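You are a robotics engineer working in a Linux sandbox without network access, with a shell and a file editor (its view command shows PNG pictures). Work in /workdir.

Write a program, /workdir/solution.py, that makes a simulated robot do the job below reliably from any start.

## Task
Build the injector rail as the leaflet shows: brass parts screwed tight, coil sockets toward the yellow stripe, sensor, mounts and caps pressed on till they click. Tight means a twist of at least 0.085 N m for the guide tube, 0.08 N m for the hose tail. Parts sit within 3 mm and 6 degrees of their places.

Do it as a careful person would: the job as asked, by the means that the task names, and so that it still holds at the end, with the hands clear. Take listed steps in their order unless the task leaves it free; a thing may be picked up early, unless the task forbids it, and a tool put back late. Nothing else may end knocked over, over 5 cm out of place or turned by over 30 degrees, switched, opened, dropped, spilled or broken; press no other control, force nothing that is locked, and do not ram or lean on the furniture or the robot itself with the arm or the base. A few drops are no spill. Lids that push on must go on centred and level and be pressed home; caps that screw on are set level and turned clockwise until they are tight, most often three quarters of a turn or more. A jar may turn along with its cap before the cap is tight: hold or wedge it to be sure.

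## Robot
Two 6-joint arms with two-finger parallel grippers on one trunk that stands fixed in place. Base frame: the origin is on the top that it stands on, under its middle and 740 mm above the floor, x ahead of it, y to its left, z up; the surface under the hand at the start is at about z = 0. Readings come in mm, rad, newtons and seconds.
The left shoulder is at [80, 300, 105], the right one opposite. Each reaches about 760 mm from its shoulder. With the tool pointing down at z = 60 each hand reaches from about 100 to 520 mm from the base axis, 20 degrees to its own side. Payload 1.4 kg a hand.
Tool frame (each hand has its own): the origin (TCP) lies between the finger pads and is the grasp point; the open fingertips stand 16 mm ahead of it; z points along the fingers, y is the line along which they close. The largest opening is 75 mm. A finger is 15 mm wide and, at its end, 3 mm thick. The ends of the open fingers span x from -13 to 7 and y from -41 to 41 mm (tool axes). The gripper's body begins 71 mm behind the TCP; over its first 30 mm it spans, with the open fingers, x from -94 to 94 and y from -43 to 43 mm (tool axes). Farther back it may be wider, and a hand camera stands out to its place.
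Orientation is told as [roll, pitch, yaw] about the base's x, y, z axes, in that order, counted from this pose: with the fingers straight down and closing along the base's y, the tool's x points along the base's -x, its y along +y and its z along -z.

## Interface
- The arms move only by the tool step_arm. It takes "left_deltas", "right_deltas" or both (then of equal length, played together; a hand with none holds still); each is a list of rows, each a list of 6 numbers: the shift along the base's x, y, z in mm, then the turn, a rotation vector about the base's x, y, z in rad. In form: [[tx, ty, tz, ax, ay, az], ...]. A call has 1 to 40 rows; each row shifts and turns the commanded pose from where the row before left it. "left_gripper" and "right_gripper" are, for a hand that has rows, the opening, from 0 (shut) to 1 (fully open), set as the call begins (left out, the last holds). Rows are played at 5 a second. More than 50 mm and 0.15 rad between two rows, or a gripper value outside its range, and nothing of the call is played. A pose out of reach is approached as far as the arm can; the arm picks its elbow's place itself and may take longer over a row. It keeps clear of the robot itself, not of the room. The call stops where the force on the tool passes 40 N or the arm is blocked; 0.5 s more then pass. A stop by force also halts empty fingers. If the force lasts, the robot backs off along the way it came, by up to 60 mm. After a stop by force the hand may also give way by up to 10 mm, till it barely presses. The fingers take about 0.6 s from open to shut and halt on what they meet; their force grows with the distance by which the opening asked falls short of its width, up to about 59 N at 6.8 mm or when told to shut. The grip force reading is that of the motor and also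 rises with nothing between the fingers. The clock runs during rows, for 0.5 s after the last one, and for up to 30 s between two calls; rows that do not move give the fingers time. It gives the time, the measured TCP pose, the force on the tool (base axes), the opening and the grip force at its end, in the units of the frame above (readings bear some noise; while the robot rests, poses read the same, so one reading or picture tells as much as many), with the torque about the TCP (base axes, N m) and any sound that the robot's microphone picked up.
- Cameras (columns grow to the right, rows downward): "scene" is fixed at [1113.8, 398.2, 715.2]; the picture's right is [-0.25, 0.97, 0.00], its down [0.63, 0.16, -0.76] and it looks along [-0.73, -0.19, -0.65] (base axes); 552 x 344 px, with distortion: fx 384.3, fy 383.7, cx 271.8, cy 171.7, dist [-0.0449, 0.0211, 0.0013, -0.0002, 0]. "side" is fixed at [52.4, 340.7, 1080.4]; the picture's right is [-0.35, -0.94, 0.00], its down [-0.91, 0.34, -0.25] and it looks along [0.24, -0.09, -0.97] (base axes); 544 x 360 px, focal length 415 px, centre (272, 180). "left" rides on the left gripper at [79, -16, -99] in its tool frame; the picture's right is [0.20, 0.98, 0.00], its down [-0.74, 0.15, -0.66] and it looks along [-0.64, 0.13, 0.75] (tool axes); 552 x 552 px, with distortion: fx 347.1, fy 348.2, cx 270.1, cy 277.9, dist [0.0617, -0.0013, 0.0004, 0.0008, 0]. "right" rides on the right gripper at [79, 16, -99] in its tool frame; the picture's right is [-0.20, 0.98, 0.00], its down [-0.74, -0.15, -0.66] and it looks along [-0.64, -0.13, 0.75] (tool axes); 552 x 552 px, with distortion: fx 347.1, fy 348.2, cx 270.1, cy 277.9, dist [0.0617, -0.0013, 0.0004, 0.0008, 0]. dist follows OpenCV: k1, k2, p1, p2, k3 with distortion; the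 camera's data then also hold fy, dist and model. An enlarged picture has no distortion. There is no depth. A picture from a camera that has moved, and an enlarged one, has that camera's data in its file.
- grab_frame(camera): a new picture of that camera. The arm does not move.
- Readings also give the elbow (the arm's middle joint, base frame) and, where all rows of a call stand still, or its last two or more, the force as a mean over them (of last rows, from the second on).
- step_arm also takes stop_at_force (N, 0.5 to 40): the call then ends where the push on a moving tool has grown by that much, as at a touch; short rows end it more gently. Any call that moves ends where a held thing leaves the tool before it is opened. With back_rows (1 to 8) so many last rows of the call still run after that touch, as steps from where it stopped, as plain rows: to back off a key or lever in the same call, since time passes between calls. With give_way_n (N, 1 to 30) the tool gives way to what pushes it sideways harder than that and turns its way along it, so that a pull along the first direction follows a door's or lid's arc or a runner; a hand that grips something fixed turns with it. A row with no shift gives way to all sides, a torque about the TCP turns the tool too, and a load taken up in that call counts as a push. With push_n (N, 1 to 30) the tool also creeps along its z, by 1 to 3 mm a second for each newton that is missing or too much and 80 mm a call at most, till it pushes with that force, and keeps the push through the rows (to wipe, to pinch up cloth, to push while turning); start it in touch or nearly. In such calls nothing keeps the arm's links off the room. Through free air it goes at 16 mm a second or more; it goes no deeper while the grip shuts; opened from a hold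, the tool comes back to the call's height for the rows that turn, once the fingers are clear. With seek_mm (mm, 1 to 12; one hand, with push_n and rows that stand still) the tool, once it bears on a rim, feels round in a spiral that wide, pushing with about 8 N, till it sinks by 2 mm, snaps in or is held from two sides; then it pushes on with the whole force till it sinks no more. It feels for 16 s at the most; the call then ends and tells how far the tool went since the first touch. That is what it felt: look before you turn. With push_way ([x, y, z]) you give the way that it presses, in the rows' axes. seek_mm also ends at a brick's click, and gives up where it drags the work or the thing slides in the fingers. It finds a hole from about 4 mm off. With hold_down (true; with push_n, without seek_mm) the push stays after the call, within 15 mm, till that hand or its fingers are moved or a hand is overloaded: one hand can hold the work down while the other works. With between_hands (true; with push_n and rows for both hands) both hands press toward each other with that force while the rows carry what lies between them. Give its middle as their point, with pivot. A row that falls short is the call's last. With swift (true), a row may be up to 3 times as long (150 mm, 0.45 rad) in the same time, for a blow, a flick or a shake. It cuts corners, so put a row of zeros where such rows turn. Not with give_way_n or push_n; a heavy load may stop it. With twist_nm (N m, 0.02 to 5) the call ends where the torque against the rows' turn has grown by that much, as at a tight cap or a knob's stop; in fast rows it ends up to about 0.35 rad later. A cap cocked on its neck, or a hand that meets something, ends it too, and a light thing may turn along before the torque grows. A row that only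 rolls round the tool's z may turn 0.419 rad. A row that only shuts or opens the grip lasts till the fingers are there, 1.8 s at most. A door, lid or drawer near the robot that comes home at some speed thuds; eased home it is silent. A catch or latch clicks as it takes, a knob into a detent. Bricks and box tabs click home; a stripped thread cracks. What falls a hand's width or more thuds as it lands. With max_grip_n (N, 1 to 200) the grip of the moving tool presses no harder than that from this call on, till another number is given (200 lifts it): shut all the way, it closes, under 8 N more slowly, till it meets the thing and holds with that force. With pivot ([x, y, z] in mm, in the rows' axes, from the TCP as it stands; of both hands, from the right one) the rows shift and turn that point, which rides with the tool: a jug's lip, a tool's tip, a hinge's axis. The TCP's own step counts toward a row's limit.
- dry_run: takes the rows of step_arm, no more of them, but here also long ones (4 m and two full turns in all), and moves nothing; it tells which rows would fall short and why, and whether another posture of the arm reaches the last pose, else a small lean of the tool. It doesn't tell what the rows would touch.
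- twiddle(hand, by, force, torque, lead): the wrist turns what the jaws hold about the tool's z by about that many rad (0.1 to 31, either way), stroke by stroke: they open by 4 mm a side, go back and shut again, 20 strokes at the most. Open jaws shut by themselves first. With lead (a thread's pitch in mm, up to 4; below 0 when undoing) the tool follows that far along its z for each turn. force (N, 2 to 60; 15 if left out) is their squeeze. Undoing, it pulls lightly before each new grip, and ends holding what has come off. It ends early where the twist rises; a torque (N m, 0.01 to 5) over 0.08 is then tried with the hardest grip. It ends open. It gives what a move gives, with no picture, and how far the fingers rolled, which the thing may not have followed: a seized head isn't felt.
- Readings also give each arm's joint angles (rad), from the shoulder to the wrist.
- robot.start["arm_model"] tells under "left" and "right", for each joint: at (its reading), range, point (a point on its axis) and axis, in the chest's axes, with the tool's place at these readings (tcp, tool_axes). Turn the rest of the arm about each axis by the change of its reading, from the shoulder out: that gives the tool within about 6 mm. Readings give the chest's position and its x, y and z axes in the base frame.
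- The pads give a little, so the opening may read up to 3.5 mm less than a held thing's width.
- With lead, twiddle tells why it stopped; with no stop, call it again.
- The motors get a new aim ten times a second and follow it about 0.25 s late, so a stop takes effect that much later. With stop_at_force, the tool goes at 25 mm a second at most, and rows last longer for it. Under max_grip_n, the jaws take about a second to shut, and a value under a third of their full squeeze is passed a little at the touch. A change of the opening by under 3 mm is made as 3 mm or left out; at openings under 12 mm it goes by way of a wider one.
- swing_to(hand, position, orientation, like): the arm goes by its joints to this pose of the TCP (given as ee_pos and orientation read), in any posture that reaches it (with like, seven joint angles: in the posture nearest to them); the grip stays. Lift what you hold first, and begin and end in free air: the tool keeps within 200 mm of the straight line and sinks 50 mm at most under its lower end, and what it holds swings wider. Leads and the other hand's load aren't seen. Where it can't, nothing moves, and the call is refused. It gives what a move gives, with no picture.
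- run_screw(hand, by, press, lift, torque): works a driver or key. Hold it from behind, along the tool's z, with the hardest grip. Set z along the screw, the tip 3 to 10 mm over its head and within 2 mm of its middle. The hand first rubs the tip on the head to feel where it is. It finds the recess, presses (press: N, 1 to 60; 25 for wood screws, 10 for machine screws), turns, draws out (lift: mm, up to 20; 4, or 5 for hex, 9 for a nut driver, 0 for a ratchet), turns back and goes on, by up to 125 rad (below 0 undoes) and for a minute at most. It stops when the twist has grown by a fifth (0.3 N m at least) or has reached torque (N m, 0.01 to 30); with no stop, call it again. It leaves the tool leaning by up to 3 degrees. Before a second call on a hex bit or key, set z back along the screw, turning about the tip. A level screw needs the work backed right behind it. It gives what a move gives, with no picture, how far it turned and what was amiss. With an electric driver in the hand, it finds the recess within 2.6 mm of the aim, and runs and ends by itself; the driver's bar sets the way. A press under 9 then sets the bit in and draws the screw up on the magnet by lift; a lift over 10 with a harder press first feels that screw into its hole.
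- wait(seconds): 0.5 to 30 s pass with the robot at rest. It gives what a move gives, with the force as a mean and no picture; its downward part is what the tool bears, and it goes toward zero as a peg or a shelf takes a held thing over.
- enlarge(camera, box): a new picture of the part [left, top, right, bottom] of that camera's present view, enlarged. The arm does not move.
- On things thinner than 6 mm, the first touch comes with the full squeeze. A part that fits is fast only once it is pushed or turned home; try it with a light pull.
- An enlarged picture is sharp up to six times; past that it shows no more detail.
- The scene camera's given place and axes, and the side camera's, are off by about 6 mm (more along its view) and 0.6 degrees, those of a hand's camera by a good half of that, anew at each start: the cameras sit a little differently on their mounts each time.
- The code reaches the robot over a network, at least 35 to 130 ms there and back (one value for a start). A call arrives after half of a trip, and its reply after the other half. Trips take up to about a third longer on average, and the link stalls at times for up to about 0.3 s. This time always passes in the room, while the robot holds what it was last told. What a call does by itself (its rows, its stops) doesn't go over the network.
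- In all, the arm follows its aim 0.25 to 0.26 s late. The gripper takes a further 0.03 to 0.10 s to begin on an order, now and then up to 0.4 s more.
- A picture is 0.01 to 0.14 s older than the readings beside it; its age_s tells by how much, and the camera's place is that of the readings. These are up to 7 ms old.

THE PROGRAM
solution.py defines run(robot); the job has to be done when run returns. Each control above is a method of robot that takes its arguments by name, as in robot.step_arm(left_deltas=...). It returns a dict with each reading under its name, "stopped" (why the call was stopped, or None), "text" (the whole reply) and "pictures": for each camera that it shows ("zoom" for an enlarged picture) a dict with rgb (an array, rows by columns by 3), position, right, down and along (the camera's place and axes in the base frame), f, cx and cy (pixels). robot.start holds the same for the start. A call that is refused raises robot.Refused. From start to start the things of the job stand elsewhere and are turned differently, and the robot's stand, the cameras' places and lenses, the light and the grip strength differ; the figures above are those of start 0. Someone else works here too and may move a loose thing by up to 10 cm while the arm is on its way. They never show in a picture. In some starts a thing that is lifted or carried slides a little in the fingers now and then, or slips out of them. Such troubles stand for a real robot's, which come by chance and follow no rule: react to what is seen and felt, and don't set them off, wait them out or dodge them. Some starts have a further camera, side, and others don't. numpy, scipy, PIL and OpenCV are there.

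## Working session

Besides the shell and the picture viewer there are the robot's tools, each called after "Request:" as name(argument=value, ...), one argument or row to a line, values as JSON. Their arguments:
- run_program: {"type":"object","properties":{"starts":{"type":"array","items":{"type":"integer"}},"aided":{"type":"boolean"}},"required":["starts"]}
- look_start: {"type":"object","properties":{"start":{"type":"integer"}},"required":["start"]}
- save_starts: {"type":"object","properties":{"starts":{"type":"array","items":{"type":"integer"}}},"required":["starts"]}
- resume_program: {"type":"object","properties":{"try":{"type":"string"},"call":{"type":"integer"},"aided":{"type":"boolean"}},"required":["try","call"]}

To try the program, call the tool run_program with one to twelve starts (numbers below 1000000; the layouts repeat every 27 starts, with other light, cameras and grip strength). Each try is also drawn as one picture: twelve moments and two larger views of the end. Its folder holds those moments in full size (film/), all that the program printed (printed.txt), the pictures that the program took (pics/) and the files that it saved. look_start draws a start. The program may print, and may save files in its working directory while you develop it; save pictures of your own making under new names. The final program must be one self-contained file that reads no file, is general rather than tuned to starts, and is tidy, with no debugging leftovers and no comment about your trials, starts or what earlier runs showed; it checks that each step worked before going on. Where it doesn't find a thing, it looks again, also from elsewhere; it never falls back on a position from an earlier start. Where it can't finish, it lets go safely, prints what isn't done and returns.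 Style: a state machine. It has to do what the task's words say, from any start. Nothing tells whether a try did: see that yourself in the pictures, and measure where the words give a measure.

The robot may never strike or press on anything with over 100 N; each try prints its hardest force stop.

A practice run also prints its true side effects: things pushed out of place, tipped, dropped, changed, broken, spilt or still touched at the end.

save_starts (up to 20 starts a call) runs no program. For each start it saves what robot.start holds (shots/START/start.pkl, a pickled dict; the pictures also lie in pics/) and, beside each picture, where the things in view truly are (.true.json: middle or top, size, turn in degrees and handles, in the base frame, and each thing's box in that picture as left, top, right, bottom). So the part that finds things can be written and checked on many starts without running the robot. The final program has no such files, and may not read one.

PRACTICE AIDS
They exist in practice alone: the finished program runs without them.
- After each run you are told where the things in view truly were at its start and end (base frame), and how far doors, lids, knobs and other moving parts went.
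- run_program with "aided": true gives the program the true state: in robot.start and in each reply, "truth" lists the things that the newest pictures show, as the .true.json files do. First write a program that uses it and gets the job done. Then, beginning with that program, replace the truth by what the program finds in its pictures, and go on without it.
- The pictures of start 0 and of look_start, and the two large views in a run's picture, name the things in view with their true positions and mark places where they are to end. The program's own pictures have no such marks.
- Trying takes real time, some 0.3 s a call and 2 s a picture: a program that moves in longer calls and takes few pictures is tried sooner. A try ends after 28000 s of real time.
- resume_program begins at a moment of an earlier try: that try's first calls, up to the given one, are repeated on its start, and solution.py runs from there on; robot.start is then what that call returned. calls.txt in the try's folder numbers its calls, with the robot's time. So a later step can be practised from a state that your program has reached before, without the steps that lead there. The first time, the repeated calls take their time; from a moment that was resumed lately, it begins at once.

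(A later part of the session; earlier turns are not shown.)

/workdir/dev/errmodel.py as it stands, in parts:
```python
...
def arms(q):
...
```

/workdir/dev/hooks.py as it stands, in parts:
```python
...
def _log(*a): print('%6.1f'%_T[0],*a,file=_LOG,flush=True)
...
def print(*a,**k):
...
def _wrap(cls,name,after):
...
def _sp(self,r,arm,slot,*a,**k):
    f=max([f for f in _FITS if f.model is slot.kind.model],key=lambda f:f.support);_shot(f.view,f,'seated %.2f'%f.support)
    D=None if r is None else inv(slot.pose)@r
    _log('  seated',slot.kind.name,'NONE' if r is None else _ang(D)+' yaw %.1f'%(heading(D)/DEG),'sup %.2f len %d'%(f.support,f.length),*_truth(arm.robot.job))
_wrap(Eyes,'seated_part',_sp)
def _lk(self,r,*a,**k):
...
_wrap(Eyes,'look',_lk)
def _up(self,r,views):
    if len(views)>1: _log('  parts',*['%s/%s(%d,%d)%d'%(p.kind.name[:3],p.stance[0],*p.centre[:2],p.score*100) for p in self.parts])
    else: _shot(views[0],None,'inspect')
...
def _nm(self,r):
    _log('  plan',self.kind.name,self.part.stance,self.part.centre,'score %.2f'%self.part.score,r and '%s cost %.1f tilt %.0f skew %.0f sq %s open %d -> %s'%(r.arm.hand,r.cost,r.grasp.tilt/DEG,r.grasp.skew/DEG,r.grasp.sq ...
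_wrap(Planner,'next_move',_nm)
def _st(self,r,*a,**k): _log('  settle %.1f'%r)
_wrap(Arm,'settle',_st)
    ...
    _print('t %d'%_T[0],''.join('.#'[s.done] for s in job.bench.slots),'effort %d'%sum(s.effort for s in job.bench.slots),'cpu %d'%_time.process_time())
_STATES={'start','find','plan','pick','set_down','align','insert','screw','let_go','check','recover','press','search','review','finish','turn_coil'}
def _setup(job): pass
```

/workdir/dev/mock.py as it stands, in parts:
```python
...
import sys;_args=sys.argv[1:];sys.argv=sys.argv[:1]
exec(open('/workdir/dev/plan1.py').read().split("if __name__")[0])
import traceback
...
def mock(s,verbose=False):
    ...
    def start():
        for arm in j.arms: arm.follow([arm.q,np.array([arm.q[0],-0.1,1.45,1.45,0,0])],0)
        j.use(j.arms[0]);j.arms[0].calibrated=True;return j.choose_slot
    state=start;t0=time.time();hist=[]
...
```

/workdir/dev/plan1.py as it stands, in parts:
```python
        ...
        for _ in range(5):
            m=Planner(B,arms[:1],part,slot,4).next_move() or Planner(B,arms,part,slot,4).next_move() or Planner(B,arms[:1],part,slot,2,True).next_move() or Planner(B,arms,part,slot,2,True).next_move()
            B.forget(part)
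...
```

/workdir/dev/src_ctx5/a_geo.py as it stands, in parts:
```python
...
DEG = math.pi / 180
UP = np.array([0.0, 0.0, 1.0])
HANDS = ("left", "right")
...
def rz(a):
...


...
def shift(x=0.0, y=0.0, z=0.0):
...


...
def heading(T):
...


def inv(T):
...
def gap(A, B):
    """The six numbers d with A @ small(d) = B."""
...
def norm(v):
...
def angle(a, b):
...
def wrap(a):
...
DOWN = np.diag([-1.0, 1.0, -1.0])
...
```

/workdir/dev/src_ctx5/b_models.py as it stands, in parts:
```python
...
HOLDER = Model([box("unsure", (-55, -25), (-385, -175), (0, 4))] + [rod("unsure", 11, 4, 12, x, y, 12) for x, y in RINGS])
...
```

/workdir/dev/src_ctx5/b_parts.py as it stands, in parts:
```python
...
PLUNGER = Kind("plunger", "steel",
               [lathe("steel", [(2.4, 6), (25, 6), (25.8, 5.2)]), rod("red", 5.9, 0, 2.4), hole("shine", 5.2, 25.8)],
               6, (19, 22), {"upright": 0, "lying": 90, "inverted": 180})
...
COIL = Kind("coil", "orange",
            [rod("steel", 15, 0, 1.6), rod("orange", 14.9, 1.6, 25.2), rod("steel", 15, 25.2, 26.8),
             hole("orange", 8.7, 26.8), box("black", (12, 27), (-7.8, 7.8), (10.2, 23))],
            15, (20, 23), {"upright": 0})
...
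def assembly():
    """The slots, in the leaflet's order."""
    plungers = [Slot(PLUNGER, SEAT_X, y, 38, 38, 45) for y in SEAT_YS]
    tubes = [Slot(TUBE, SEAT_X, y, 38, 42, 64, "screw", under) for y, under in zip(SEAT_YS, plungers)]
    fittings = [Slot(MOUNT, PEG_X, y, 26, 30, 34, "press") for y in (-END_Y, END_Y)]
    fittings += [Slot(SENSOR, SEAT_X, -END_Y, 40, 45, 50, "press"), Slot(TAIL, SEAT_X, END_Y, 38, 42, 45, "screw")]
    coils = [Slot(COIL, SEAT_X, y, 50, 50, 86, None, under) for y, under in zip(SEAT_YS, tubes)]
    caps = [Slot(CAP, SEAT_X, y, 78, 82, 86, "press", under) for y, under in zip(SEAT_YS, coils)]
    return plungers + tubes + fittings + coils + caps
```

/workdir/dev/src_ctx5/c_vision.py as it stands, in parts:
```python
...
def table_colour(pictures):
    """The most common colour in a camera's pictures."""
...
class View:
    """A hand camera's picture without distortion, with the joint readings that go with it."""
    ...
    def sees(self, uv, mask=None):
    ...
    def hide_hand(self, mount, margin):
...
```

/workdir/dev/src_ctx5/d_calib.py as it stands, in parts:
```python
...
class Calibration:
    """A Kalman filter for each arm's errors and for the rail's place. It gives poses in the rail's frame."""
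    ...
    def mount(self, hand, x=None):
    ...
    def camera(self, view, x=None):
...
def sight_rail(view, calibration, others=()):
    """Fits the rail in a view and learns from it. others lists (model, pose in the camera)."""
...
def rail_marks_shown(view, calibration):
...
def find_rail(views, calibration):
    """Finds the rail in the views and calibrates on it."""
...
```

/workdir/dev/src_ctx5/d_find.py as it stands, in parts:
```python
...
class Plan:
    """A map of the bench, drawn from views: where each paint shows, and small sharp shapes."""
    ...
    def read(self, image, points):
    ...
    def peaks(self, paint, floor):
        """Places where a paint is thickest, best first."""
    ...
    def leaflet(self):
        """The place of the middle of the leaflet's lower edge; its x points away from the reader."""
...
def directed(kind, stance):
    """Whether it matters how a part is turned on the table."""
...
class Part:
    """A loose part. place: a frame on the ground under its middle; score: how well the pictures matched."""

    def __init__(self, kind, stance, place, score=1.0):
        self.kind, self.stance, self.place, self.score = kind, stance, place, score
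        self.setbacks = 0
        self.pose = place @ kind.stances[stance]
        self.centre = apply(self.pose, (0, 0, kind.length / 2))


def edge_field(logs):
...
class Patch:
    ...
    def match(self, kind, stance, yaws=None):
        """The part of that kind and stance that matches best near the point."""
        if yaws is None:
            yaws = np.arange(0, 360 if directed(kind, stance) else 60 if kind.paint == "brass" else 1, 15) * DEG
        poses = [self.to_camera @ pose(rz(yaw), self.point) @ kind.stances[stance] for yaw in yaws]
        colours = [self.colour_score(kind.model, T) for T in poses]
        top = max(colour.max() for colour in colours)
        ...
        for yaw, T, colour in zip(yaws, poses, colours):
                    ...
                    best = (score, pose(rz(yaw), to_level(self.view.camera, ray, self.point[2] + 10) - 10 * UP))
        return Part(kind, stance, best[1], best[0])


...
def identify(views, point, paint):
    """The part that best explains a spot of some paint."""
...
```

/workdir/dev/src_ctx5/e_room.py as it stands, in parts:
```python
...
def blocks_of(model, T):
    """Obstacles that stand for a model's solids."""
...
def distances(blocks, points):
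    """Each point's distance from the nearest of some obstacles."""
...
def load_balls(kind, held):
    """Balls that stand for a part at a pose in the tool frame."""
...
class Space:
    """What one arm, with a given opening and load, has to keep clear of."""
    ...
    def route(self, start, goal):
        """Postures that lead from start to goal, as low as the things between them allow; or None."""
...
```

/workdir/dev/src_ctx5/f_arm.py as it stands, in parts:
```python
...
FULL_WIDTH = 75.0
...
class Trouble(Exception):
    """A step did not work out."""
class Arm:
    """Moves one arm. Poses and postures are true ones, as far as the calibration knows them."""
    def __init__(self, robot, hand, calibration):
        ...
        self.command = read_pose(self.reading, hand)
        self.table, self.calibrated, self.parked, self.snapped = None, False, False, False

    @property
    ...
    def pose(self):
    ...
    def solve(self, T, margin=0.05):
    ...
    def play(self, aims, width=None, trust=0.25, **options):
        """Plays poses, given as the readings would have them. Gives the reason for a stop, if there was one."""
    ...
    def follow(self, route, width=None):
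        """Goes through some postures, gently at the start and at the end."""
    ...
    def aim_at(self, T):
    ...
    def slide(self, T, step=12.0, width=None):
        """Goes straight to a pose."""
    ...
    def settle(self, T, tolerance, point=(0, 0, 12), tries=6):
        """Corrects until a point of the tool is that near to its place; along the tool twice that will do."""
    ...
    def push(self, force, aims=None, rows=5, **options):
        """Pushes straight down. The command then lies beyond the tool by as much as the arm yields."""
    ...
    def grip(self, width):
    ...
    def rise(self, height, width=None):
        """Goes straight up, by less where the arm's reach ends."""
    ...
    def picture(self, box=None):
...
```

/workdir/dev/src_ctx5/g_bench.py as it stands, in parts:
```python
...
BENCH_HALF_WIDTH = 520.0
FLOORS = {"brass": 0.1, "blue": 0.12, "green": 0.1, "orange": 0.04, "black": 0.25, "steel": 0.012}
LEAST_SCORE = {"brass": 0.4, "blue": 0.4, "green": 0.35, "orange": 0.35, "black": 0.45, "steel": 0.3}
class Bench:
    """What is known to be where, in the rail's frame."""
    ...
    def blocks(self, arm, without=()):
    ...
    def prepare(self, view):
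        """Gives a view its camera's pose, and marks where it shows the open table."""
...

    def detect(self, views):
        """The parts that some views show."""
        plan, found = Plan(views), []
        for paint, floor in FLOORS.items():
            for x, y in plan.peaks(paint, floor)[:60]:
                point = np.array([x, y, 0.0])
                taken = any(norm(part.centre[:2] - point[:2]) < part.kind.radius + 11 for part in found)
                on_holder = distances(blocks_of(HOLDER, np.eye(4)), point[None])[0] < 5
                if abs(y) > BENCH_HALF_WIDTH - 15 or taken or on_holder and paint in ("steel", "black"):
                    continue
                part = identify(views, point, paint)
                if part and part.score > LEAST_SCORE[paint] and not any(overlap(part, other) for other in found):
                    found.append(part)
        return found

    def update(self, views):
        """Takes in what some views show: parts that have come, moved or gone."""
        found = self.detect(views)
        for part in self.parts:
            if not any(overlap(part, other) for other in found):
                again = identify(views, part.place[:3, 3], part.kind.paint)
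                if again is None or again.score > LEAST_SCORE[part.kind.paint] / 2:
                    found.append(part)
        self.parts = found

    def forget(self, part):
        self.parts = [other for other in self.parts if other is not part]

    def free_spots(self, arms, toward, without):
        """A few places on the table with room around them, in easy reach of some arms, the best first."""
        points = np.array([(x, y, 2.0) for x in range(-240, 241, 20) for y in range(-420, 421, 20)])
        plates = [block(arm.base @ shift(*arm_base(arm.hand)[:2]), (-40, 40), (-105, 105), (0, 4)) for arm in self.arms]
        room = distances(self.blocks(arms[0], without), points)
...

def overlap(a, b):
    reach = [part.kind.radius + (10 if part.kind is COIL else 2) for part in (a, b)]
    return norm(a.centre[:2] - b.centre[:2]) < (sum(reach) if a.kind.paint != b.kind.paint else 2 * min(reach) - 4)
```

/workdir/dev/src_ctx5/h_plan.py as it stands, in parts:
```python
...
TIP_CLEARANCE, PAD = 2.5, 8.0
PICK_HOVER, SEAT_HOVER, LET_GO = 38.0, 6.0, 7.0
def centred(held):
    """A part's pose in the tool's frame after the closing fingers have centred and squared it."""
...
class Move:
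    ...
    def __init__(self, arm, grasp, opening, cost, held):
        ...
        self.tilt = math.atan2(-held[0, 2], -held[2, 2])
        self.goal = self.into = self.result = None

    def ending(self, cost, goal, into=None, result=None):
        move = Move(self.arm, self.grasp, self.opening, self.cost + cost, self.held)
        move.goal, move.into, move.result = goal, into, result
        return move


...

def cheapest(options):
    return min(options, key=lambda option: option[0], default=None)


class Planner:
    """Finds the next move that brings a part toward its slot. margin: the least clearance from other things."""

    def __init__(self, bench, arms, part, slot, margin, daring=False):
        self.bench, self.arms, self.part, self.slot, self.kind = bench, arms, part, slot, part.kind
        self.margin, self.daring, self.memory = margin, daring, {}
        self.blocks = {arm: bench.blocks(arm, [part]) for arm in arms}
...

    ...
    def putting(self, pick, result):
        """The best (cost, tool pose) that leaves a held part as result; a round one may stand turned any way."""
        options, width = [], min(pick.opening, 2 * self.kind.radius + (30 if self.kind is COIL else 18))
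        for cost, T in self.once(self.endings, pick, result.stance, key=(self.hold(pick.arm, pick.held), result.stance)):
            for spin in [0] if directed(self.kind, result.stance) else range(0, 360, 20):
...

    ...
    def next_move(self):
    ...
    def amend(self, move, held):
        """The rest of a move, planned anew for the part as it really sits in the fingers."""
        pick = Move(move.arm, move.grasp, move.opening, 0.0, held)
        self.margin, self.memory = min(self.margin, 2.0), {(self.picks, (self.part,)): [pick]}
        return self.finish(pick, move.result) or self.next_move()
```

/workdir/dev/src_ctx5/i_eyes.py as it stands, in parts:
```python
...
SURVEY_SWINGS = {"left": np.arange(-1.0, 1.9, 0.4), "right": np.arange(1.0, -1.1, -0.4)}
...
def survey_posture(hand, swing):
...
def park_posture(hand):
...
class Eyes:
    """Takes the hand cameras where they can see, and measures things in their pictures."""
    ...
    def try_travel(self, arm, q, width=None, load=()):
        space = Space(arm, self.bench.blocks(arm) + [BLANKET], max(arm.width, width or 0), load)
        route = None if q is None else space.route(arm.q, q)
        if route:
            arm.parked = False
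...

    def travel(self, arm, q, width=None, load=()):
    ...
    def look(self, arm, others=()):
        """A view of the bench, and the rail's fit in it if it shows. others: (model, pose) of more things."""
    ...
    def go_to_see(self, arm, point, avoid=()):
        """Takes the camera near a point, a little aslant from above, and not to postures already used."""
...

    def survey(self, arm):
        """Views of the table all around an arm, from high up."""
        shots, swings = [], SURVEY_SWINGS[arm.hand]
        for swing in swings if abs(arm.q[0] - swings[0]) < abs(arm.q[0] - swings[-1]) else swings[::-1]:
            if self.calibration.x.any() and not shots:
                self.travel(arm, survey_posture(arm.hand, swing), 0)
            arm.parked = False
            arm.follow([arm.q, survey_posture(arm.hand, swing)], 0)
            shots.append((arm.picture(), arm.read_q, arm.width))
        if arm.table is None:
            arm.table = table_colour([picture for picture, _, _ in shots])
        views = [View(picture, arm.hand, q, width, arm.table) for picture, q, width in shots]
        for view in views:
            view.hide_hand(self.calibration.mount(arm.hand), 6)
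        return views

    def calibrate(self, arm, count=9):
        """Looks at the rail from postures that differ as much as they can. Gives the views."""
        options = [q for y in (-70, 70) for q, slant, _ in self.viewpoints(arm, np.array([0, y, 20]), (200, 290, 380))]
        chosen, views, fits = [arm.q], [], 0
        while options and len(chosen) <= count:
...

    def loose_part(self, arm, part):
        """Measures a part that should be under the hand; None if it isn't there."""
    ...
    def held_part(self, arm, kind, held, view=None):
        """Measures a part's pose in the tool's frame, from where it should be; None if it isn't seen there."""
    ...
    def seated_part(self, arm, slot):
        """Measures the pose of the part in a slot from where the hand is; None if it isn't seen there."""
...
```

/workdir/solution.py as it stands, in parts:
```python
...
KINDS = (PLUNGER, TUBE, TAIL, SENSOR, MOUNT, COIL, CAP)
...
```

View /workdir/runs/018_start4/pics/000_side.png

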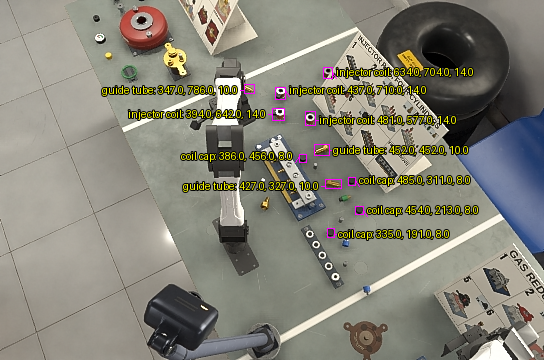

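View /workdir/runs/018_start4/pics/000_scene.png

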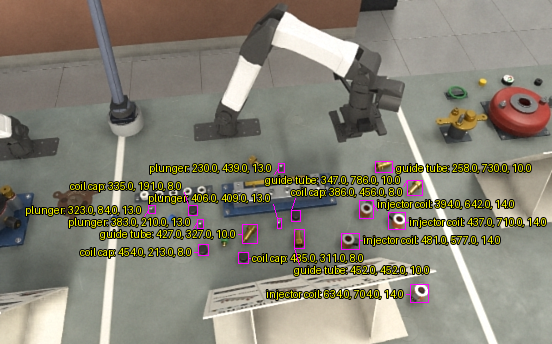

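```bash
cd /workdir && python3 - <<'E'
import re
def sub(f,a,b,n=1):
    s=open('src/'+f).read(); assert s.count(a)>=1,(f,a); open('src/'+f,'w').write(s.replace(a,b) if n==0 else s.replace(a,b,n))
def between(f,a,b,new):
    s=open('src/'+f).read();i=s.index(a);j=s.index(b,i);open('src/'+f,'w').write(s[:i]+new+s[j:])
sub('b_parts.py','26, 30, 34, "press"','26, 27.5, 34, "press"')
sub('b_parts.py','40, 45, 50, "press"','40, 42, 50, "press"')
sub('b_parts.py','78, 82, 86, "press"','78, 79.5, 86, "press"')
# parts: range of the view
sub('d_find.py','''    """A loose part. place: a frame on the ground under its middle; score: how well the pictures matched."""

    def __init__(self, kind, stance, place, score=1.0):
        self.kind, self.stance, self.place, self.score = kind, stance, place, score
        self.setbacks = 0
''','''    """A loose part.

    place: a frame on the ground under its middle; score: how well the pictures matched; seen_from: from how far.
    """

    def __init__(self, kind, stance, place, score=1.0, seen_from=200.0):
        self.kind, self.stance, self.place, self.score, self.seen_from = kind, stance, place, score, seen_from
        self.setbacks = 0
''')
sub('d_find.py','return Part(kind, stance, best[1], best[0])','return Part(kind, stance, best[1], best[0], norm(self.point - self.view.camera[:3, 3]))')
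between('g_bench.py','    def detect(self, views):','    def forget(self','''    def detect(self, views):
        """The parts that some views show."""
        plan, found = Plan(views), []
        for paint, floor in FLOORS.items():
            for x, y in plan.peaks(paint, floor)[:60]:
                point = np.array([x, y, 0.0])
                taken = any(norm(part.centre[:2] - point[:2]) < part.kind.radius + 11 for part in found)
                on_holder = distances(blocks_of(HOLDER, np.eye(4)), point[None])[0] < 5
                far = abs(y) > BENCH_HALF_WIDTH - 15 or min(norm(point - arm.shoulder) for arm in self.arms) > 820
                if far or taken or on_holder and paint in ("steel", "black"):
                    continue
                part = identify(views, point, paint)
                if part and part.score > LEAST_SCORE[paint] and not any(overlap(part, other) for other in found):
                    found.append(part)
        return found

    def update(self, views):
        """Takes in what some views show: parts that have come, moved or gone. Nearer views count for more."""
        found = [part for part in self.detect(views) if not any(
            overlap(part, known) and part.seen_from > known.seen_from + 130 for known in self.parts)]
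        for known in list(self.parts):
            same = [part for part in found if overlap(known, part)]
            for part in same:
                part.setbacks = known.setbacks
            if not same:
                again = identify(views, known.place[:3, 3], known.kind.paint)
                if (again is None or again.score > LEAST_SCORE[known.kind.paint] / 2
                        or again.seen_from > known.seen_from + 130):
                    found.append(known)
        self.parts = found

''')
between('g_bench.py','def overlap(a, b):','\n\n\n' ,'''def overlap(a, b):
    """Whether two parts would stand in each other's room."""
    if norm(a.centre[:2] - b.centre[:2]) > 55:
        return False
    a, b = sorted((a, b), key=lambda part: part.kind.length)
    return distances(blocks_of(b.kind.model, b.pose), np.array([(*a.centre[:2], b.centre[2])]))[0] < a.kind.radius - 2''') if False else None
s=open('src/g_bench.py').read();i=s.index('def overlap(a, b):')
open('src/g_bench.py','w').write(s[:i]+'''def overlap(a, b):
    """Whether two parts would stand in each other's room."""
    if norm(a.centre[:2] - b.centre[:2]) > 55:
        return False
    a, b = sorted((a, b), key=lambda part: part.kind.length)
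    room = distances(blocks_of(b.kind.model, b.pose), np.array([(*a.centre[:2], b.centre[2])]))[0]
    return room < a.kind.radius + (3 if a.kind is PLUNGER and b.kind is not PLUNGER else -3)


''')
between('i_eyes.py','    def survey(self, arm):','    def calibrate(self','''    def survey(self, arm):
        """Views of the table all around an arm, from high up."""
        shots, swings = [], SURVEY_SWINGS[arm.hand]
        for swing in swings if abs(arm.q[0] - swings[0]) < abs(arm.q[0] - swings[-1]) else swings[::-1]:
            q = survey_posture(arm.hand, swing)
            if not self.calibration.x.any():
                arm.parked = False
                arm.follow([arm.q, q], 0)
            elif not self.try_travel(arm, q, 0):
                continue
            shots.append((arm.picture(), arm.read_q, arm.width))
        shots = shots or [(arm.picture(), arm.read_q, arm.width)]
        if arm.table is None:
            arm.table = table_colour([picture for picture, _, _ in shots])
        views = [View(picture, arm.hand, q, width, arm.table) for picture, q, width in shots]
        for view in views:
            view.hide_hand(self.calibration.mount(arm.hand), 6)
        return views

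''')
sub('i_eyes.py','''        route = None if q is None else space.route(arm.q, q)
''','''        route = None if q is None or space.room(q) < -25 else space.route(arm.q, q)
''') if False else None
sub('h_plan.py','''        self.goal = self.into = self.result = None
''','''        self.goal = self.into = self.result = None

    @property
    def target(self):
        """The pose in which the part is left."""
        return self.goal @ self.held
''')
sub('h_plan.py','''        options, width = [], min(pick.opening, 2 * self.kind.radius + (30 if self.kind is COIL else 18))
''','''        options, width = [], release_width(self.kind, pick)
''')
sub('h_plan.py','''def cheapest(options):''','''def release_width(kind, move):
    """The opening with which a part is left on the table."""
    return min(move.opening, 2 * kind.radius + (30 if kind is COIL else 18))


def cheapest(options):''')
sub('f_arm.py','''        self.table, self.calibrated, self.parked, self.snapped = None, False, False, False
''','''        self.table = None
        self.awake = self.calibrated = self.parked = self.snapped = False
''')
E
cat > src/j_job.py <<'E'
# ------------------------------------------------------------------- the job

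MOST_EFFORT = 36
THREAD = 8 * math.pi
TIGHT_TWIST = 0.1
PROOF_TURN = 30 * DEG


class Job:
    """The state machine. Each state is a method that returns the next state."""

    def __init__(self, robot):
        self.robot, self.calibration = robot, Calibration(robot.start)
        self.arms = [Arm(robot, hand, self.calibration) for hand in HANDS]
        self.bench = Bench(self.calibration, self.arms)
        self.eyes = Eyes(self.bench)
        self.arm = self.arms[0]
        self.slot = self.part = self.planner = self.move = self.held = self.aimed = self.taken_at = None
        self.offset, self.reviews = np.eye(4), 0

    def run(self):
        state = self.start
        while state:
            try:
                state = state()
            except (Trouble, self.robot.Refused) as trouble:
                print("Trouble:", trouble)
                state = self.recover

    # Helpers

    def use(self, arm):
        for other in self.arms:
            if other is not arm and not other.parked:
                self.eyes.travel(other, park_posture(other.hand))
                other.parked = True
        self.arm = arm or self.arm
        return arm

    def spend(self, effort):
        """Counts the work on the present slot, so that it can't go on for ever."""
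        self.slot.effort += effort
        if self.slot.effort > MOST_EFFORT:
            raise Trouble("too many attempts at the " + self.slot.kind.name)

    def wake(self, arm):
        """Gets an arm ready that has not worked yet, and takes in what it sees."""
        arm.awake, bench, first = True, self.bench, not self.calibration.x.any()
        views = self.eyes.survey(self.use(arm))
        if first and not find_rail(views, self.calibration):
            arm.follow([arm.q, park_posture(arm.hand)])
            arm.parked = True
            return
        if first:
            bench.find_leaflet(views)
        else:
            for view in sorted(views, key=lambda view: -rail_marks_shown(view, self.calibration)):
                sight_rail(view, self.calibration)
        views += self.eyes.calibrate(arm)
        if first or bench.leaflet is None:
            bench.find_leaflet(views)
        if first or arm.calibrated:
            bench.update([bench.prepare(view) for view in views])

    def carry(self, T):
        self.eyes.travel(self.arm, self.arm.solve(T, 0), load=load_balls(self.part.kind, self.held))
        self.must_hold()

    def holding(self):
        return self.held is not None and self.arm.width > 2 * self.part.kind.radius - 5

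    def must_hold(self):
        if not self.holding():
            raise Trouble("the %s is not in the fingers" % self.part.kind.name)

    def measure_hold(self, view=None):
        """Looks at how the part sits in the fingers. Gives how far that is from the plan, in mm and degrees."""
        held = self.eyes.held_part(self.arm, self.part.kind, self.held, view)
        self.held = self.held if held is None else held
        return norm((self.held - self.move.held)[:3, 3]), angle(self.held[:3, 2], self.move.held[:3, 2]) / DEG

    def tool_for(self, height=0.0):
        """The tool's pose that brings the held part to some height over its target."""
        spin = 0 if self.part.kind is COIL else heading(inv(self.held) @ self.move.held)
        return inv(self.offset) @ shift(z=height) @ self.move.target @ inv(self.held @ pose(rz(spin)))

    def foot(self):
        return (self.offset @ self.arm.pose @ self.held)[:3, 3]

    def sink(self):
        """Lowers the held part with a light push for as long as it goes down. Gives the height of its foot."""
        height = self.foot()[2]
        for count in range(7):
            self.arm.push(3, rows=7)
            self.must_hold()
            before, height = height, self.foot()[2]
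            if height < self.slot.rest or count and before - height < 0.6:
                break
        return height

    def upright(self, yaw, z):
        return pose(rz(yaw) @ DOWN, (*self.slot.pose[:2, 3], z))

    def free_yaws(self, z, width):
        """The yaws at which the tool can stand upright over the slot, as {yaw: posture}, clockwise in order."""
        space = Space(self.arm, self.bench.blocks(self.arm, [self.slot]), width)
        postures = {yaw: self.arm.solve(self.upright(yaw, z), 0.1) for yaw in np.arange(0, 360, 5) * DEG}
        free = [(yaw, q) for yaw, q in postures.items() if q is not None and space.room(q) > 0.5
                and self.arm.solve(self.upright(yaw, z + 30), 0.02) is not None]
        if not free:
            raise Trouble("no room over the " + self.slot.kind.name)
        return dict(sorted(free, key=lambda pair: -pair[1][5]))

    def come_down(self, yaw, z, width):
        arm, T = self.arm, self.upright(yaw, z)
        self.eyes.travel(arm, arm.solve(shift(z=30) @ T, 0), width)
        arm.settle(shift(z=30) @ T, 2.0, tries=2)
        arm.slide(T, 8)
        arm.settle(T, 1.0, tries=3)

    def arc(self, first, last, z):
        yaws = np.linspace(first, last, math.ceil(abs(last - first) / 0.135) + 2)[1:]
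        return [self.arm.aim_at(self.upright(yaw, z)) for yaw in yaws]

    def stroke(self, first, sweep, z, width, pushing=False, **options):
        """Grips the part in the slot, turns it clockwise, lets go and turns back. Gives the turn and any stop."""
        arm = self.arm
        arm.settle(self.upright(first, z), 1.0, tries=3)
        arm.grip(0)
        if arm.width < 2 * self.slot.kind.radius - 5:
            raise Trouble("the fingers missed the " + self.slot.kind.name)
        aims = self.arc(first, first - sweep, z)
        stopped = arm.push(2, aims, **options) if pushing else arm.play(aims, **options)
        turned = sweep / 2 + wrap(first - sweep / 2 - heading(arm.pose[:3, :3] @ DOWN))
        arm.grip(width)
        arm.play(self.arc(first - turned, first, z))
        return turned, stopped

    # States

    def start(self):
        for arm in self.arms:
            arm.follow([arm.q, np.array([arm.q[0], -0.1, 1.45, 1.45, 0, 0])], 0)
        self.arms[1].follow([self.arms[1].q, park_posture("right")])
        self.arms[1].parked = True
        return self.get_bearings

    def get_bearings(self):
        if any(arm.calibrated for arm in self.arms):
            return self.choose_slot
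        asleep = [arm for arm in self.arms if not arm.awake]
        if not asleep:
            print("The rail was not found.")
            return self.finish
        self.wake(asleep[0])
        return self.get_bearings

    def choose_slot(self):
        for self.slot in self.bench.slots:
            slot = self.slot
            if not slot.done and slot.effort <= MOST_EFFORT and (slot.needs is None or slot.needs.done):
                return self.check if slot.filled else self.find
        return self.review if self.reviews < 1 else self.finish

    def find(self):
        parts = [part for part in self.bench.parts if part.kind is self.slot.kind and part.setbacks < 4]
        if not parts:
            return self.search
        self.spend(0.3)
        part = max(parts, key=lambda part: part.score - part.setbacks - norm(part.centre - self.arm.shoulder) / 3000)
        arm = self.use(min((arm for arm in self.arms if arm.calibrated),
                           key=lambda arm: norm(arm.shoulder - part.centre) - 200 * (arm is self.arm)))
        part.setbacks += 1
        self.eyes.go_to_see(arm, part.centre)
        view, _ = self.eyes.look(arm)
        self.bench.forget(part)
        self.bench.update([view])
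        self.part = next((other for other in self.bench.parts
                          if other.kind is part.kind and norm(other.centre - part.centre) < 25), None)
        if self.part is None:
            return self.find
        self.part.setbacks = part.setbacks
        return self.plan

    def search(self):
        self.spend(8)
        for arm in sorted(self.arms, key=lambda arm: arm is not self.arm):
            if not arm.awake:
                self.wake(arm)
            elif arm.calibrated:
                self.bench.update([self.bench.prepare(view) for view in self.eyes.survey(self.use(arm))])
            if any(part.kind is self.slot.kind and part.setbacks < 4 for part in self.bench.parts):
                break
        return self.find

    def plan(self):
        self.spend(1)
        ready = [arm for arm in self.arms if arm.calibrated]
        groups = [ready] + [self.arms] * any(not arm.awake for arm in self.arms)
        for daring, group in itertools.product((False, True), groups):
            self.planner = Planner(self.bench, group, self.part, self.slot, daring)
            self.move = self.planner.next_move()
            if self.move and not self.move.arm.awake:
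                self.wake(self.move.arm)
                self.part.setbacks = 0
                return self.find
            if self.move:
                return self.pick
        self.part.setbacks += 1
        raise Trouble("no way to take the " + self.part.kind.name)

    def pick(self):
        arm, grasp, kind = self.use(self.move.arm), self.move.grasp, self.part.kind
        self.aimed, out = self.part.place @ grasp.tool, self.part.place[:3, :3] @ grasp.way
        self.eyes.travel(arm, arm.solve(shift(*PICK_HOVER * out) @ self.aimed, 0), self.move.opening)
        found = self.eyes.loose_part(arm, self.part)
        if found is None:
            self.aimed = None
            return self.find
        turned = found if directed(kind, found.stance) else self.part
        T = self.taken_at = pose(turned.place[:3, :3], found.place[:3, 3]) @ grasp.tool
        arm.slide(shift(*(PICK_HOVER - 10) * out) @ T)
        arm.settle(shift(*(PICK_HOVER - 10) * out) @ T, 2.0, tries=2)
        arm.slide(T, 8)
        if arm.settle(T, 1.0, tries=3) > 6:
            raise Trouble("the hand didn't get to the " + kind.name)
        self.held, self.offset = centred(inv(arm.pose) @ found.pose), np.eye(4)
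        arm.grip(0)
        arm.slide(shift(*PICK_HOVER * out) @ T, 10)
        self.must_hold()
        self.bench.forget(self.part)
        self.measure_hold()
        return self.aim

    def aim(self):
        move = self.planner.amend(self.move, self.held)
        if move is None:
            raise Trouble("the %s sits badly in the fingers" % self.part.kind.name)
        self.move, self.aimed = move, move.goal
        return self.align if move.into else self.set_down

    def set_down(self):
        arm, move, self.offset = self.arm, self.move, np.eye(4)
        self.carry(self.tool_for(PICK_HOVER))
        mm, degrees = self.measure_hold()
        if mm > 2.5 or degrees > 3:
            self.spend(1)
            return self.aim
        arm.slide(self.tool_for(6), 10)
        arm.slide(self.tool_for(), 3)
        arm.settle(self.tool_for(), 1.0, tries=2)
        arm.grip(release_width(self.part.kind, move))
        self.bench.parts.append(move.result)
        self.part, self.held, self.aimed = move.result, None, None
        arm.rise(PICK_HOVER)
        return self.plan if move.grasp.way is UP else self.find

    def align(self):
        arm, slot, kind = self.arm, self.slot, self.slot.kind
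        entry = slot.entry - slot.pose[2, 3]
        self.carry(self.tool_for(entry + 2 * SEAT_HOVER + 4))
        arm.slide(self.tool_for(entry + SEAT_HOVER), 6)
        for _ in range(4):
            self.must_hold()
            view, rail = self.eyes.look(arm, [(kind.model, arm.pose @ self.held)])
            self.offset = self.offset if rail is None else inv(rail.pose) @ inv(view.camera)
            mm, degrees = self.measure_hold(None if kind is COIL else view)
            if mm > 5 or degrees > 6:
                self.spend(1)
                arm.rise(15)
                return self.aim
            miss = norm(self.foot()[:2] - slot.pose[:2, 3])
            arm.slide(self.tool_for(entry + SEAT_HOVER - 3), 4)
            arm.settle(self.tool_for(entry + SEAT_HOVER - 3), 0.5, self.held[:3, 3], 5)
            if miss < 2.5:
                break
        self.must_hold()
        return self.insert

    def insert(self):
        arm, slot = self.arm, self.slot
        stuck, arm.snapped = max(slot.rest + 1.5, min(slot.entry - 3, slot.rest + 4)), False
        if self.sink() > stuck:
            arm.push(6, rows=3, seek_mm=4)
            if self.sink() > stuck + 1.5:
                arm.rise(slot.entry + SEAT_HOVER - self.foot()[2])
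                self.spend(4)
                return self.align
        slot.filled, slot.fast, slot.seen = True, arm.snapped, shift(z=slot.rest - slot.pose[2, 3]) @ slot.pose
        return self.let_go

    def let_go(self):
        arm = self.arm
        arm.slide(arm.pose, 5)
        arm.grip(2 * self.slot.kind.radius + LET_GO)
        self.held = self.aimed = None
        arm.rise(45)
        return self.check

    def check(self):
        slot, used = self.slot, []
        self.spend(1)
        seen = self.eyes.seated_part(self.arm, slot) if norm(self.arm.pose[:3, 3] - slot.pose[:3, 3]) < 120 else None
        while seen is None and len(used) < 2:
            self.eyes.go_to_see(self.arm, slot.pose[:3, 3] + 10 * UP, avoid=used)
            used.append(self.arm.q)
            seen = self.eyes.seated_part(self.arm, slot)
        if seen is None:
            slot.filled = False
            raise Trouble("the %s is not in its place" % slot.kind.name)
        slot.seen, d = seen, gap(slot.pose, seen)
        if slot.fastening == "screw" and not (slot.fast and d[2] < 2):
            return self.screw
        if slot.fastening == "press" and not (slot.fast and d[2] < 3):
            return self.press
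        if slot.kind is COIL and abs(d[5]) > 2.5 * DEG:
            return self.turn_coil
        slot.done = True
        return self.choose_slot

    def screw(self):
        slot, kind = self.slot, self.slot.kind
        self.spend(5)
        width, z = 2 * kind.radius + 11, slot.pose[2, 3] + kind.grips[-1] + PAD + 3
        yaws = list(self.free_yaws(z, width))
        runs = [list(run) for _, run in itertools.groupby(enumerate(yaws), lambda p: round(p[1] / 5 / DEG + p[0]) % 72)]
        run = max(runs, key=len)
        first, sweep, left = run[0][1], (len(run) - 1) * 5 * DEG, THREAD + 0.3
        self.come_down(first, z, width)
        for count in range(math.ceil(THREAD / max(sweep, 1.0)) + 6):
            turned, stopped = self.stroke(first, min(sweep, left), z, width, count == 0, twist_nm=TIGHT_TWIST)
            left -= turned
            if stopped or left < 0.2:
                before = self.eyes.seated_part(self.arm, slot)
                self.stroke(first, PROOF_TURN, z, width)
                after = self.eyes.seated_part(self.arm, slot)
                slot.fast = (before is not None and after is not None
                             and abs(wrap(6 * (heading(after) - heading(before)))) < 6 * 12 * DEG)
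                if slot.fast:
                    break
                left = max(left - PROOF_TURN, 1.6)
        self.arm.rise(40)
        return self.check

    def press(self):
        arm, slot = self.arm, self.slot
        self.spend(5)
        z = slot.seen[2, 3] + slot.kind.length + 16 + 4
        postures = self.free_yaws(z, 0)
        self.come_down(min(postures, key=lambda yaw: abs(postures[yaw][5]) + abs(postures[yaw][5] - arm.q[5])), z, 0)
        arm.snapped = False
        for force in (5, 11, 17, 23, 29):
            if arm.push(force, rows=4) or arm.snapped:
                break
        slot.fast = arm.snapped or force == 29
        arm.rise(35)
        return self.check

    def turn_coil(self):
        slot = self.slot
        self.spend(3)
        width, z = 2 * COIL.radius + LET_GO, slot.seen[2, 3] + COIL.grips[-1] + PAD
        postures, error = self.free_yaws(z, width), wrap(heading(slot.seen) - heading(slot.pose))
        yaw = min(postures, key=lambda yaw: abs(math.sin(yaw - error)) + 0.01 * abs(postures[yaw][5]))
        self.come_down(yaw, z, width)
        self.arm.grip(0)
        error += wrap(yaw - heading(self.arm.pose[:3, :3] @ DOWN))
        self.arm.play(self.arc(yaw, yaw - error, z))
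        self.arm.grip(width)
        self.arm.rise(45)
        return self.check

    def recover(self):
        arm = self.arm
        if self.slot is not None:
            self.slot.effort += 2
        if self.aimed is not None:
            self.bench.failed_poses.append(self.aimed)
        try:
            if self.holding():
                arm.rise(20)
                self.carry(shift(z=PICK_HOVER) @ self.taken_at)
                arm.slide(self.taken_at, 6)
                self.bench.parts.append(self.part)
        except (Trouble, self.robot.Refused) as trouble:
            print("Trouble:", trouble)
        self.held = self.aimed = None
        try:
            arm.grip(min(arm.width + 12, FULL_WIDTH))
            if arm.pose[2, 3] < 130:
                arm.rise(45)
        except (Trouble, self.robot.Refused) as trouble:
            print("Trouble:", trouble)
        return self.get_bearings

    def review(self):
        self.reviews += 1
        for slot in self.bench.slots:
            if slot.done and slot.kind is COIL:
                slot.done, slot.effort = False, MOST_EFFORT / 2
        return self.choose_slot

    def finish(self):
        for slot in self.bench.slots:
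            if not slot.done:
                print("Not done: the %s at %+d mm along the rail" % (slot.kind.name, slot.pose[1, 3]))
        try:
            self.use(None)
        except (Trouble, self.robot.Refused) as trouble:
            print("Trouble:", trouble)


def run(robot):
    Job(robot).run()
E
python3 - <<'E'
def sub(f,a,b):
    s=open(f).read(); assert a in s,(f,a); open(f,'w').write(s.replace(a,b))
sub('src/h_plan.py','''    """Finds the next move that brings a part toward its slot. margin: the least clearance from other things."""

    def __init__(self, bench, arms, part, slot, margin, daring=False):''','''    """Finds the next move that brings a part toward its slot. A daring one goes nearer to things and to limits."""

    def __init__(self, bench, arms, part, slot, daring):''')
sub('src/h_plan.py','self.margin, self.daring, self.memory = margin, daring, {}','self.margin, self.daring, self.memory = 2.0 if daring else 4.0, daring, {}')
sub('src/h_plan.py','self.margin, self.memory = min(self.margin, 2.0), {','self.margin, self.memory = 2.0, {')
sub('src/g_bench.py','''    def detect(self, views):''','''    def find_leaflet(self, views):
        self.leaflet = None
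        self.leaflet = Plan([self.prepare(view) for view in views]).leaflet()

    def detect(self, views):''')
sub('dev/plan1.py','m=Planner(B,arms[:1],part,slot,4).next_move() or Planner(B,arms,part,slot,4).next_move() or Planner(B,arms[:1],part,slot,2,True).next_move() or Planner(B,arms,part,slot,2,True).next_move()','m=Planner(B,arms[:1],part,slot,False).next_move() or Planner(B,arms,part,slot,False).next_move() or Planner(B,arms[:1],part,slot,True).next_move() or Planner(B,arms,part,slot,True).next_move()')
sub('dev/hooks.py',"""'%s cost %.1f tilt %.0f skew %.0f sq %s open %d -> %s'%(r.arm.hand,r.cost,r.grasp.tilt/DEG,r.grasp.skew/DEG,r.grasp.square,r.opening,""","""'%s%s cost %.1f tilt %.0f%s open %d -> %s'%(r.arm.hand,' daring'*self.daring,r.cost,r.tilt/DEG,' ODD'*(r.grasp.way is not UP),r.opening,""")
sub('dev/hooks.py',"_STATES={'start',","_STATES={'start','get_bearings','aim',")
sub('dev/hooks.py',"def _st(self","""def _am(self,r,move,held): _log('  amend',r and 'cost %.1f tilt %.0f -> %s'%(r.cost,r.tilt/DEG,'slot' if r.into else (r.result.stance,r.result.centre)))
_wrap(Planner,'amend',_am)
def _st(self""")
sub('dev/mock.py',"j.arms[0].calibrated=True;","j.arms[0].calibrated=j.arms[0].awake=True;")
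E
export OMP_NUM_THREADS=1; (timeout 560 python3 dev/mock.py 0 1 2 4 5 6 7 8 9 10 11 > /tmp/p1.txt 2>&1 &) ; timeout 560 python3 dev/mock.py 12 13 14 15 16 17 18 19 20 21 22 23 > /tmp/p2.txt 2>&1; sleep 15; cat /tmp/p1.txt /tmp/p2.txt | cut -c1-200 | head -90
```

```text
   0 search coil Trouble: too many attempts at the coil ('upright', array([126.02,  98.64,  13.43]))
Not done: the coil at +63 mm along the rail
Not done: the cap at +63 mm along the rail
0 ###############.###. robot 1353s calls 622 picks 31 cpu 26s right
1 #################### robot 1381s calls 655 picks 36 cpu 41s 
2 #################### robot 1367s calls 664 picks 35 cpu 36s 
   4 plan coil Trouble: no way to take the coil ('upright', array([313.99, 288.21,  13.43]))
   4 plan coil Trouble: no way to take the coil ('upright', array([313.99, 288.21,  13.43]))
   4 search coil Trouble: too many attempts at the coil ('upright', array([313.99, 288.21,  13.43]))
Not done: the coil at +63 mm along the rail
Not done: the cap at +63 mm along the rail
4 ###############.###. robot 1256s calls 602 picks 31 cpu 38s right
5 #################### robot 1295s calls 616 picks 32 cpu 29s 
6 #################### robot 1332s calls 626 picks 31 cpu 26s right
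7 #################### robot 1322s calls 633 picks 32 cpu 32s 
8 #################### robot 1391s calls 664 picks 35 cpu 28s 
9 #################### robot 1298s calls 624 picks 33 cpu 27s 
12 #################### robot 1305s calls 623 picks 33 cpu 23s 
13 #################### robot 1281s calls 614 picks 32 cpu 25s 
14 #################### robot 1352s calls 644 picks 33 cpu 27s 
15 #################### robot 1314s calls 633 picks 32 cpu 24s 
16 #################### robot 1349s calls 644 picks 33 cpu 26s 
17 #################### robot 1399s calls 658 picks 36 cpu 36s right
18 #################### robot 1293s calls 614 picks 30 cpu 21s 
19 #################### robot 1352s calls 652 picks 34 cpu 24s 
   20 search mount Trouble: too many attempts at the mount ('upright', array([-140. ,  140. ,   12.5]))
Not done: the mount at +104 mm along the rail
20 #########.########## robot 1297s calls 622 picks 30 cpu 21s right
21 #################### robot 1255s calls 595 picks 30 cpu 27s 
   22 start None Trouble: no clear way for the arm None
   22 get_bearings None Trouble: no clear way for the arm None
   22 get_bearings None Trouble: no clear way for the arm None
The rail was not found.
Not done: the plunger at -63 mm along the rail
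Not done: the plunger at -21 mm along the rail
Not done: the plunger at +21 mm along the rail
Not done: the plunger at +63 mm along the rail
Not done: the guide tube at -63 mm along the rail
Not done: the guide tube at -21 mm along the rail
Not done: the guide tube at +21 mm along the rail
Not done: the guide tube at +63 mm along the rail
Not done: the mount at -104 mm along the rail
Not done: the mount at +104 mm along the rail
Not done: the sensor at -104 mm along the rail
Not done: the hose tail at +104 mm along the rail
Not done: the coil at -63 mm along the rail
Not done: the coil at -21 mm along the rail
Not done: the coil at +21 mm along the rail
Not done: the coil at +63 mm along the rail
Not done: the cap at -63 mm along the rail
Not done: the cap at -21 mm along the rail
Not done: the cap at +21 mm along the rail
Not done: the cap at +63 mm along the rail
Trouble: no clear way for the arm
22 .................... robot 8s calls 6 picks 0 cpu 4s 
23 #################### robot 1365s calls 653 picks 34 cpu 30s 
```

```bash
cd /workdir && df -h . | tail -1 && python3 - <<'E'
s=open('dev/hooks.py').read()
s=s.replace("def _up(self,r,views):\n","""_vi=View.__init__
def _view(self,picture,hand,q,width,table):
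    _vi(self,picture,hand,q,width,table);self.raw=(picture,hand,q,width,table)
View.__init__=_view
def _dump(tag,bench,views,extra=None):
    V=[({**v.raw[0],'rgb':cv2.imencode('.jpg',v.raw[0]['rgb'],[1,96,cv2.IMWRITE_JPEG_SAMPLING_FACTOR,cv2.IMWRITE_JPEG_SAMPLING_FACTOR_444])[1]},*v.raw[1:]) for v in views]
    _pk.dump(dict(views=V,x=bench.calibration.x,P=bench.calibration.P,stated=bench.calibration.stated,leaflet=bench.leaflet,slots=[(s.filled,s.seen) for s in bench.slots],parts=[(KINDS.index(p.kind),p.stance,p.place,p.score,p.seen_from) for p in bench.parts],extra=extra,truth=bench.arms[0].robot.last.get('truth')),open('d_%04d_%s.pkl'%(_T[0],tag),'wb'))
def _up(self,r,views):
    _dump('update%d'%len(views),self,views)
""")
s=s.replace("""    D=None if r is None else inv(slot.pose)@r
""","""    D=None if r is None else inv(slot.pose)@r
    _dump('seated',self.bench,list({id(x.view):x.view for x in _FITS}.values()),(self.bench.slots.index(slot),r))
""")
open('dev/hooks.py','w').write(s)
E
python3 -c "import cv2;print(cv2.IMWRITE_JPEG_SAMPLING_FACTOR_444)"; cat src/*.py dev/hooks.py > solution.py; python3 -m pyflakes solution.py 2>&1 | head; python3 -c "import solution"
```

```text
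/dev/vda        252G  2.0G   80G   3% /
1118481
python3.13: No module named pyflakes
```

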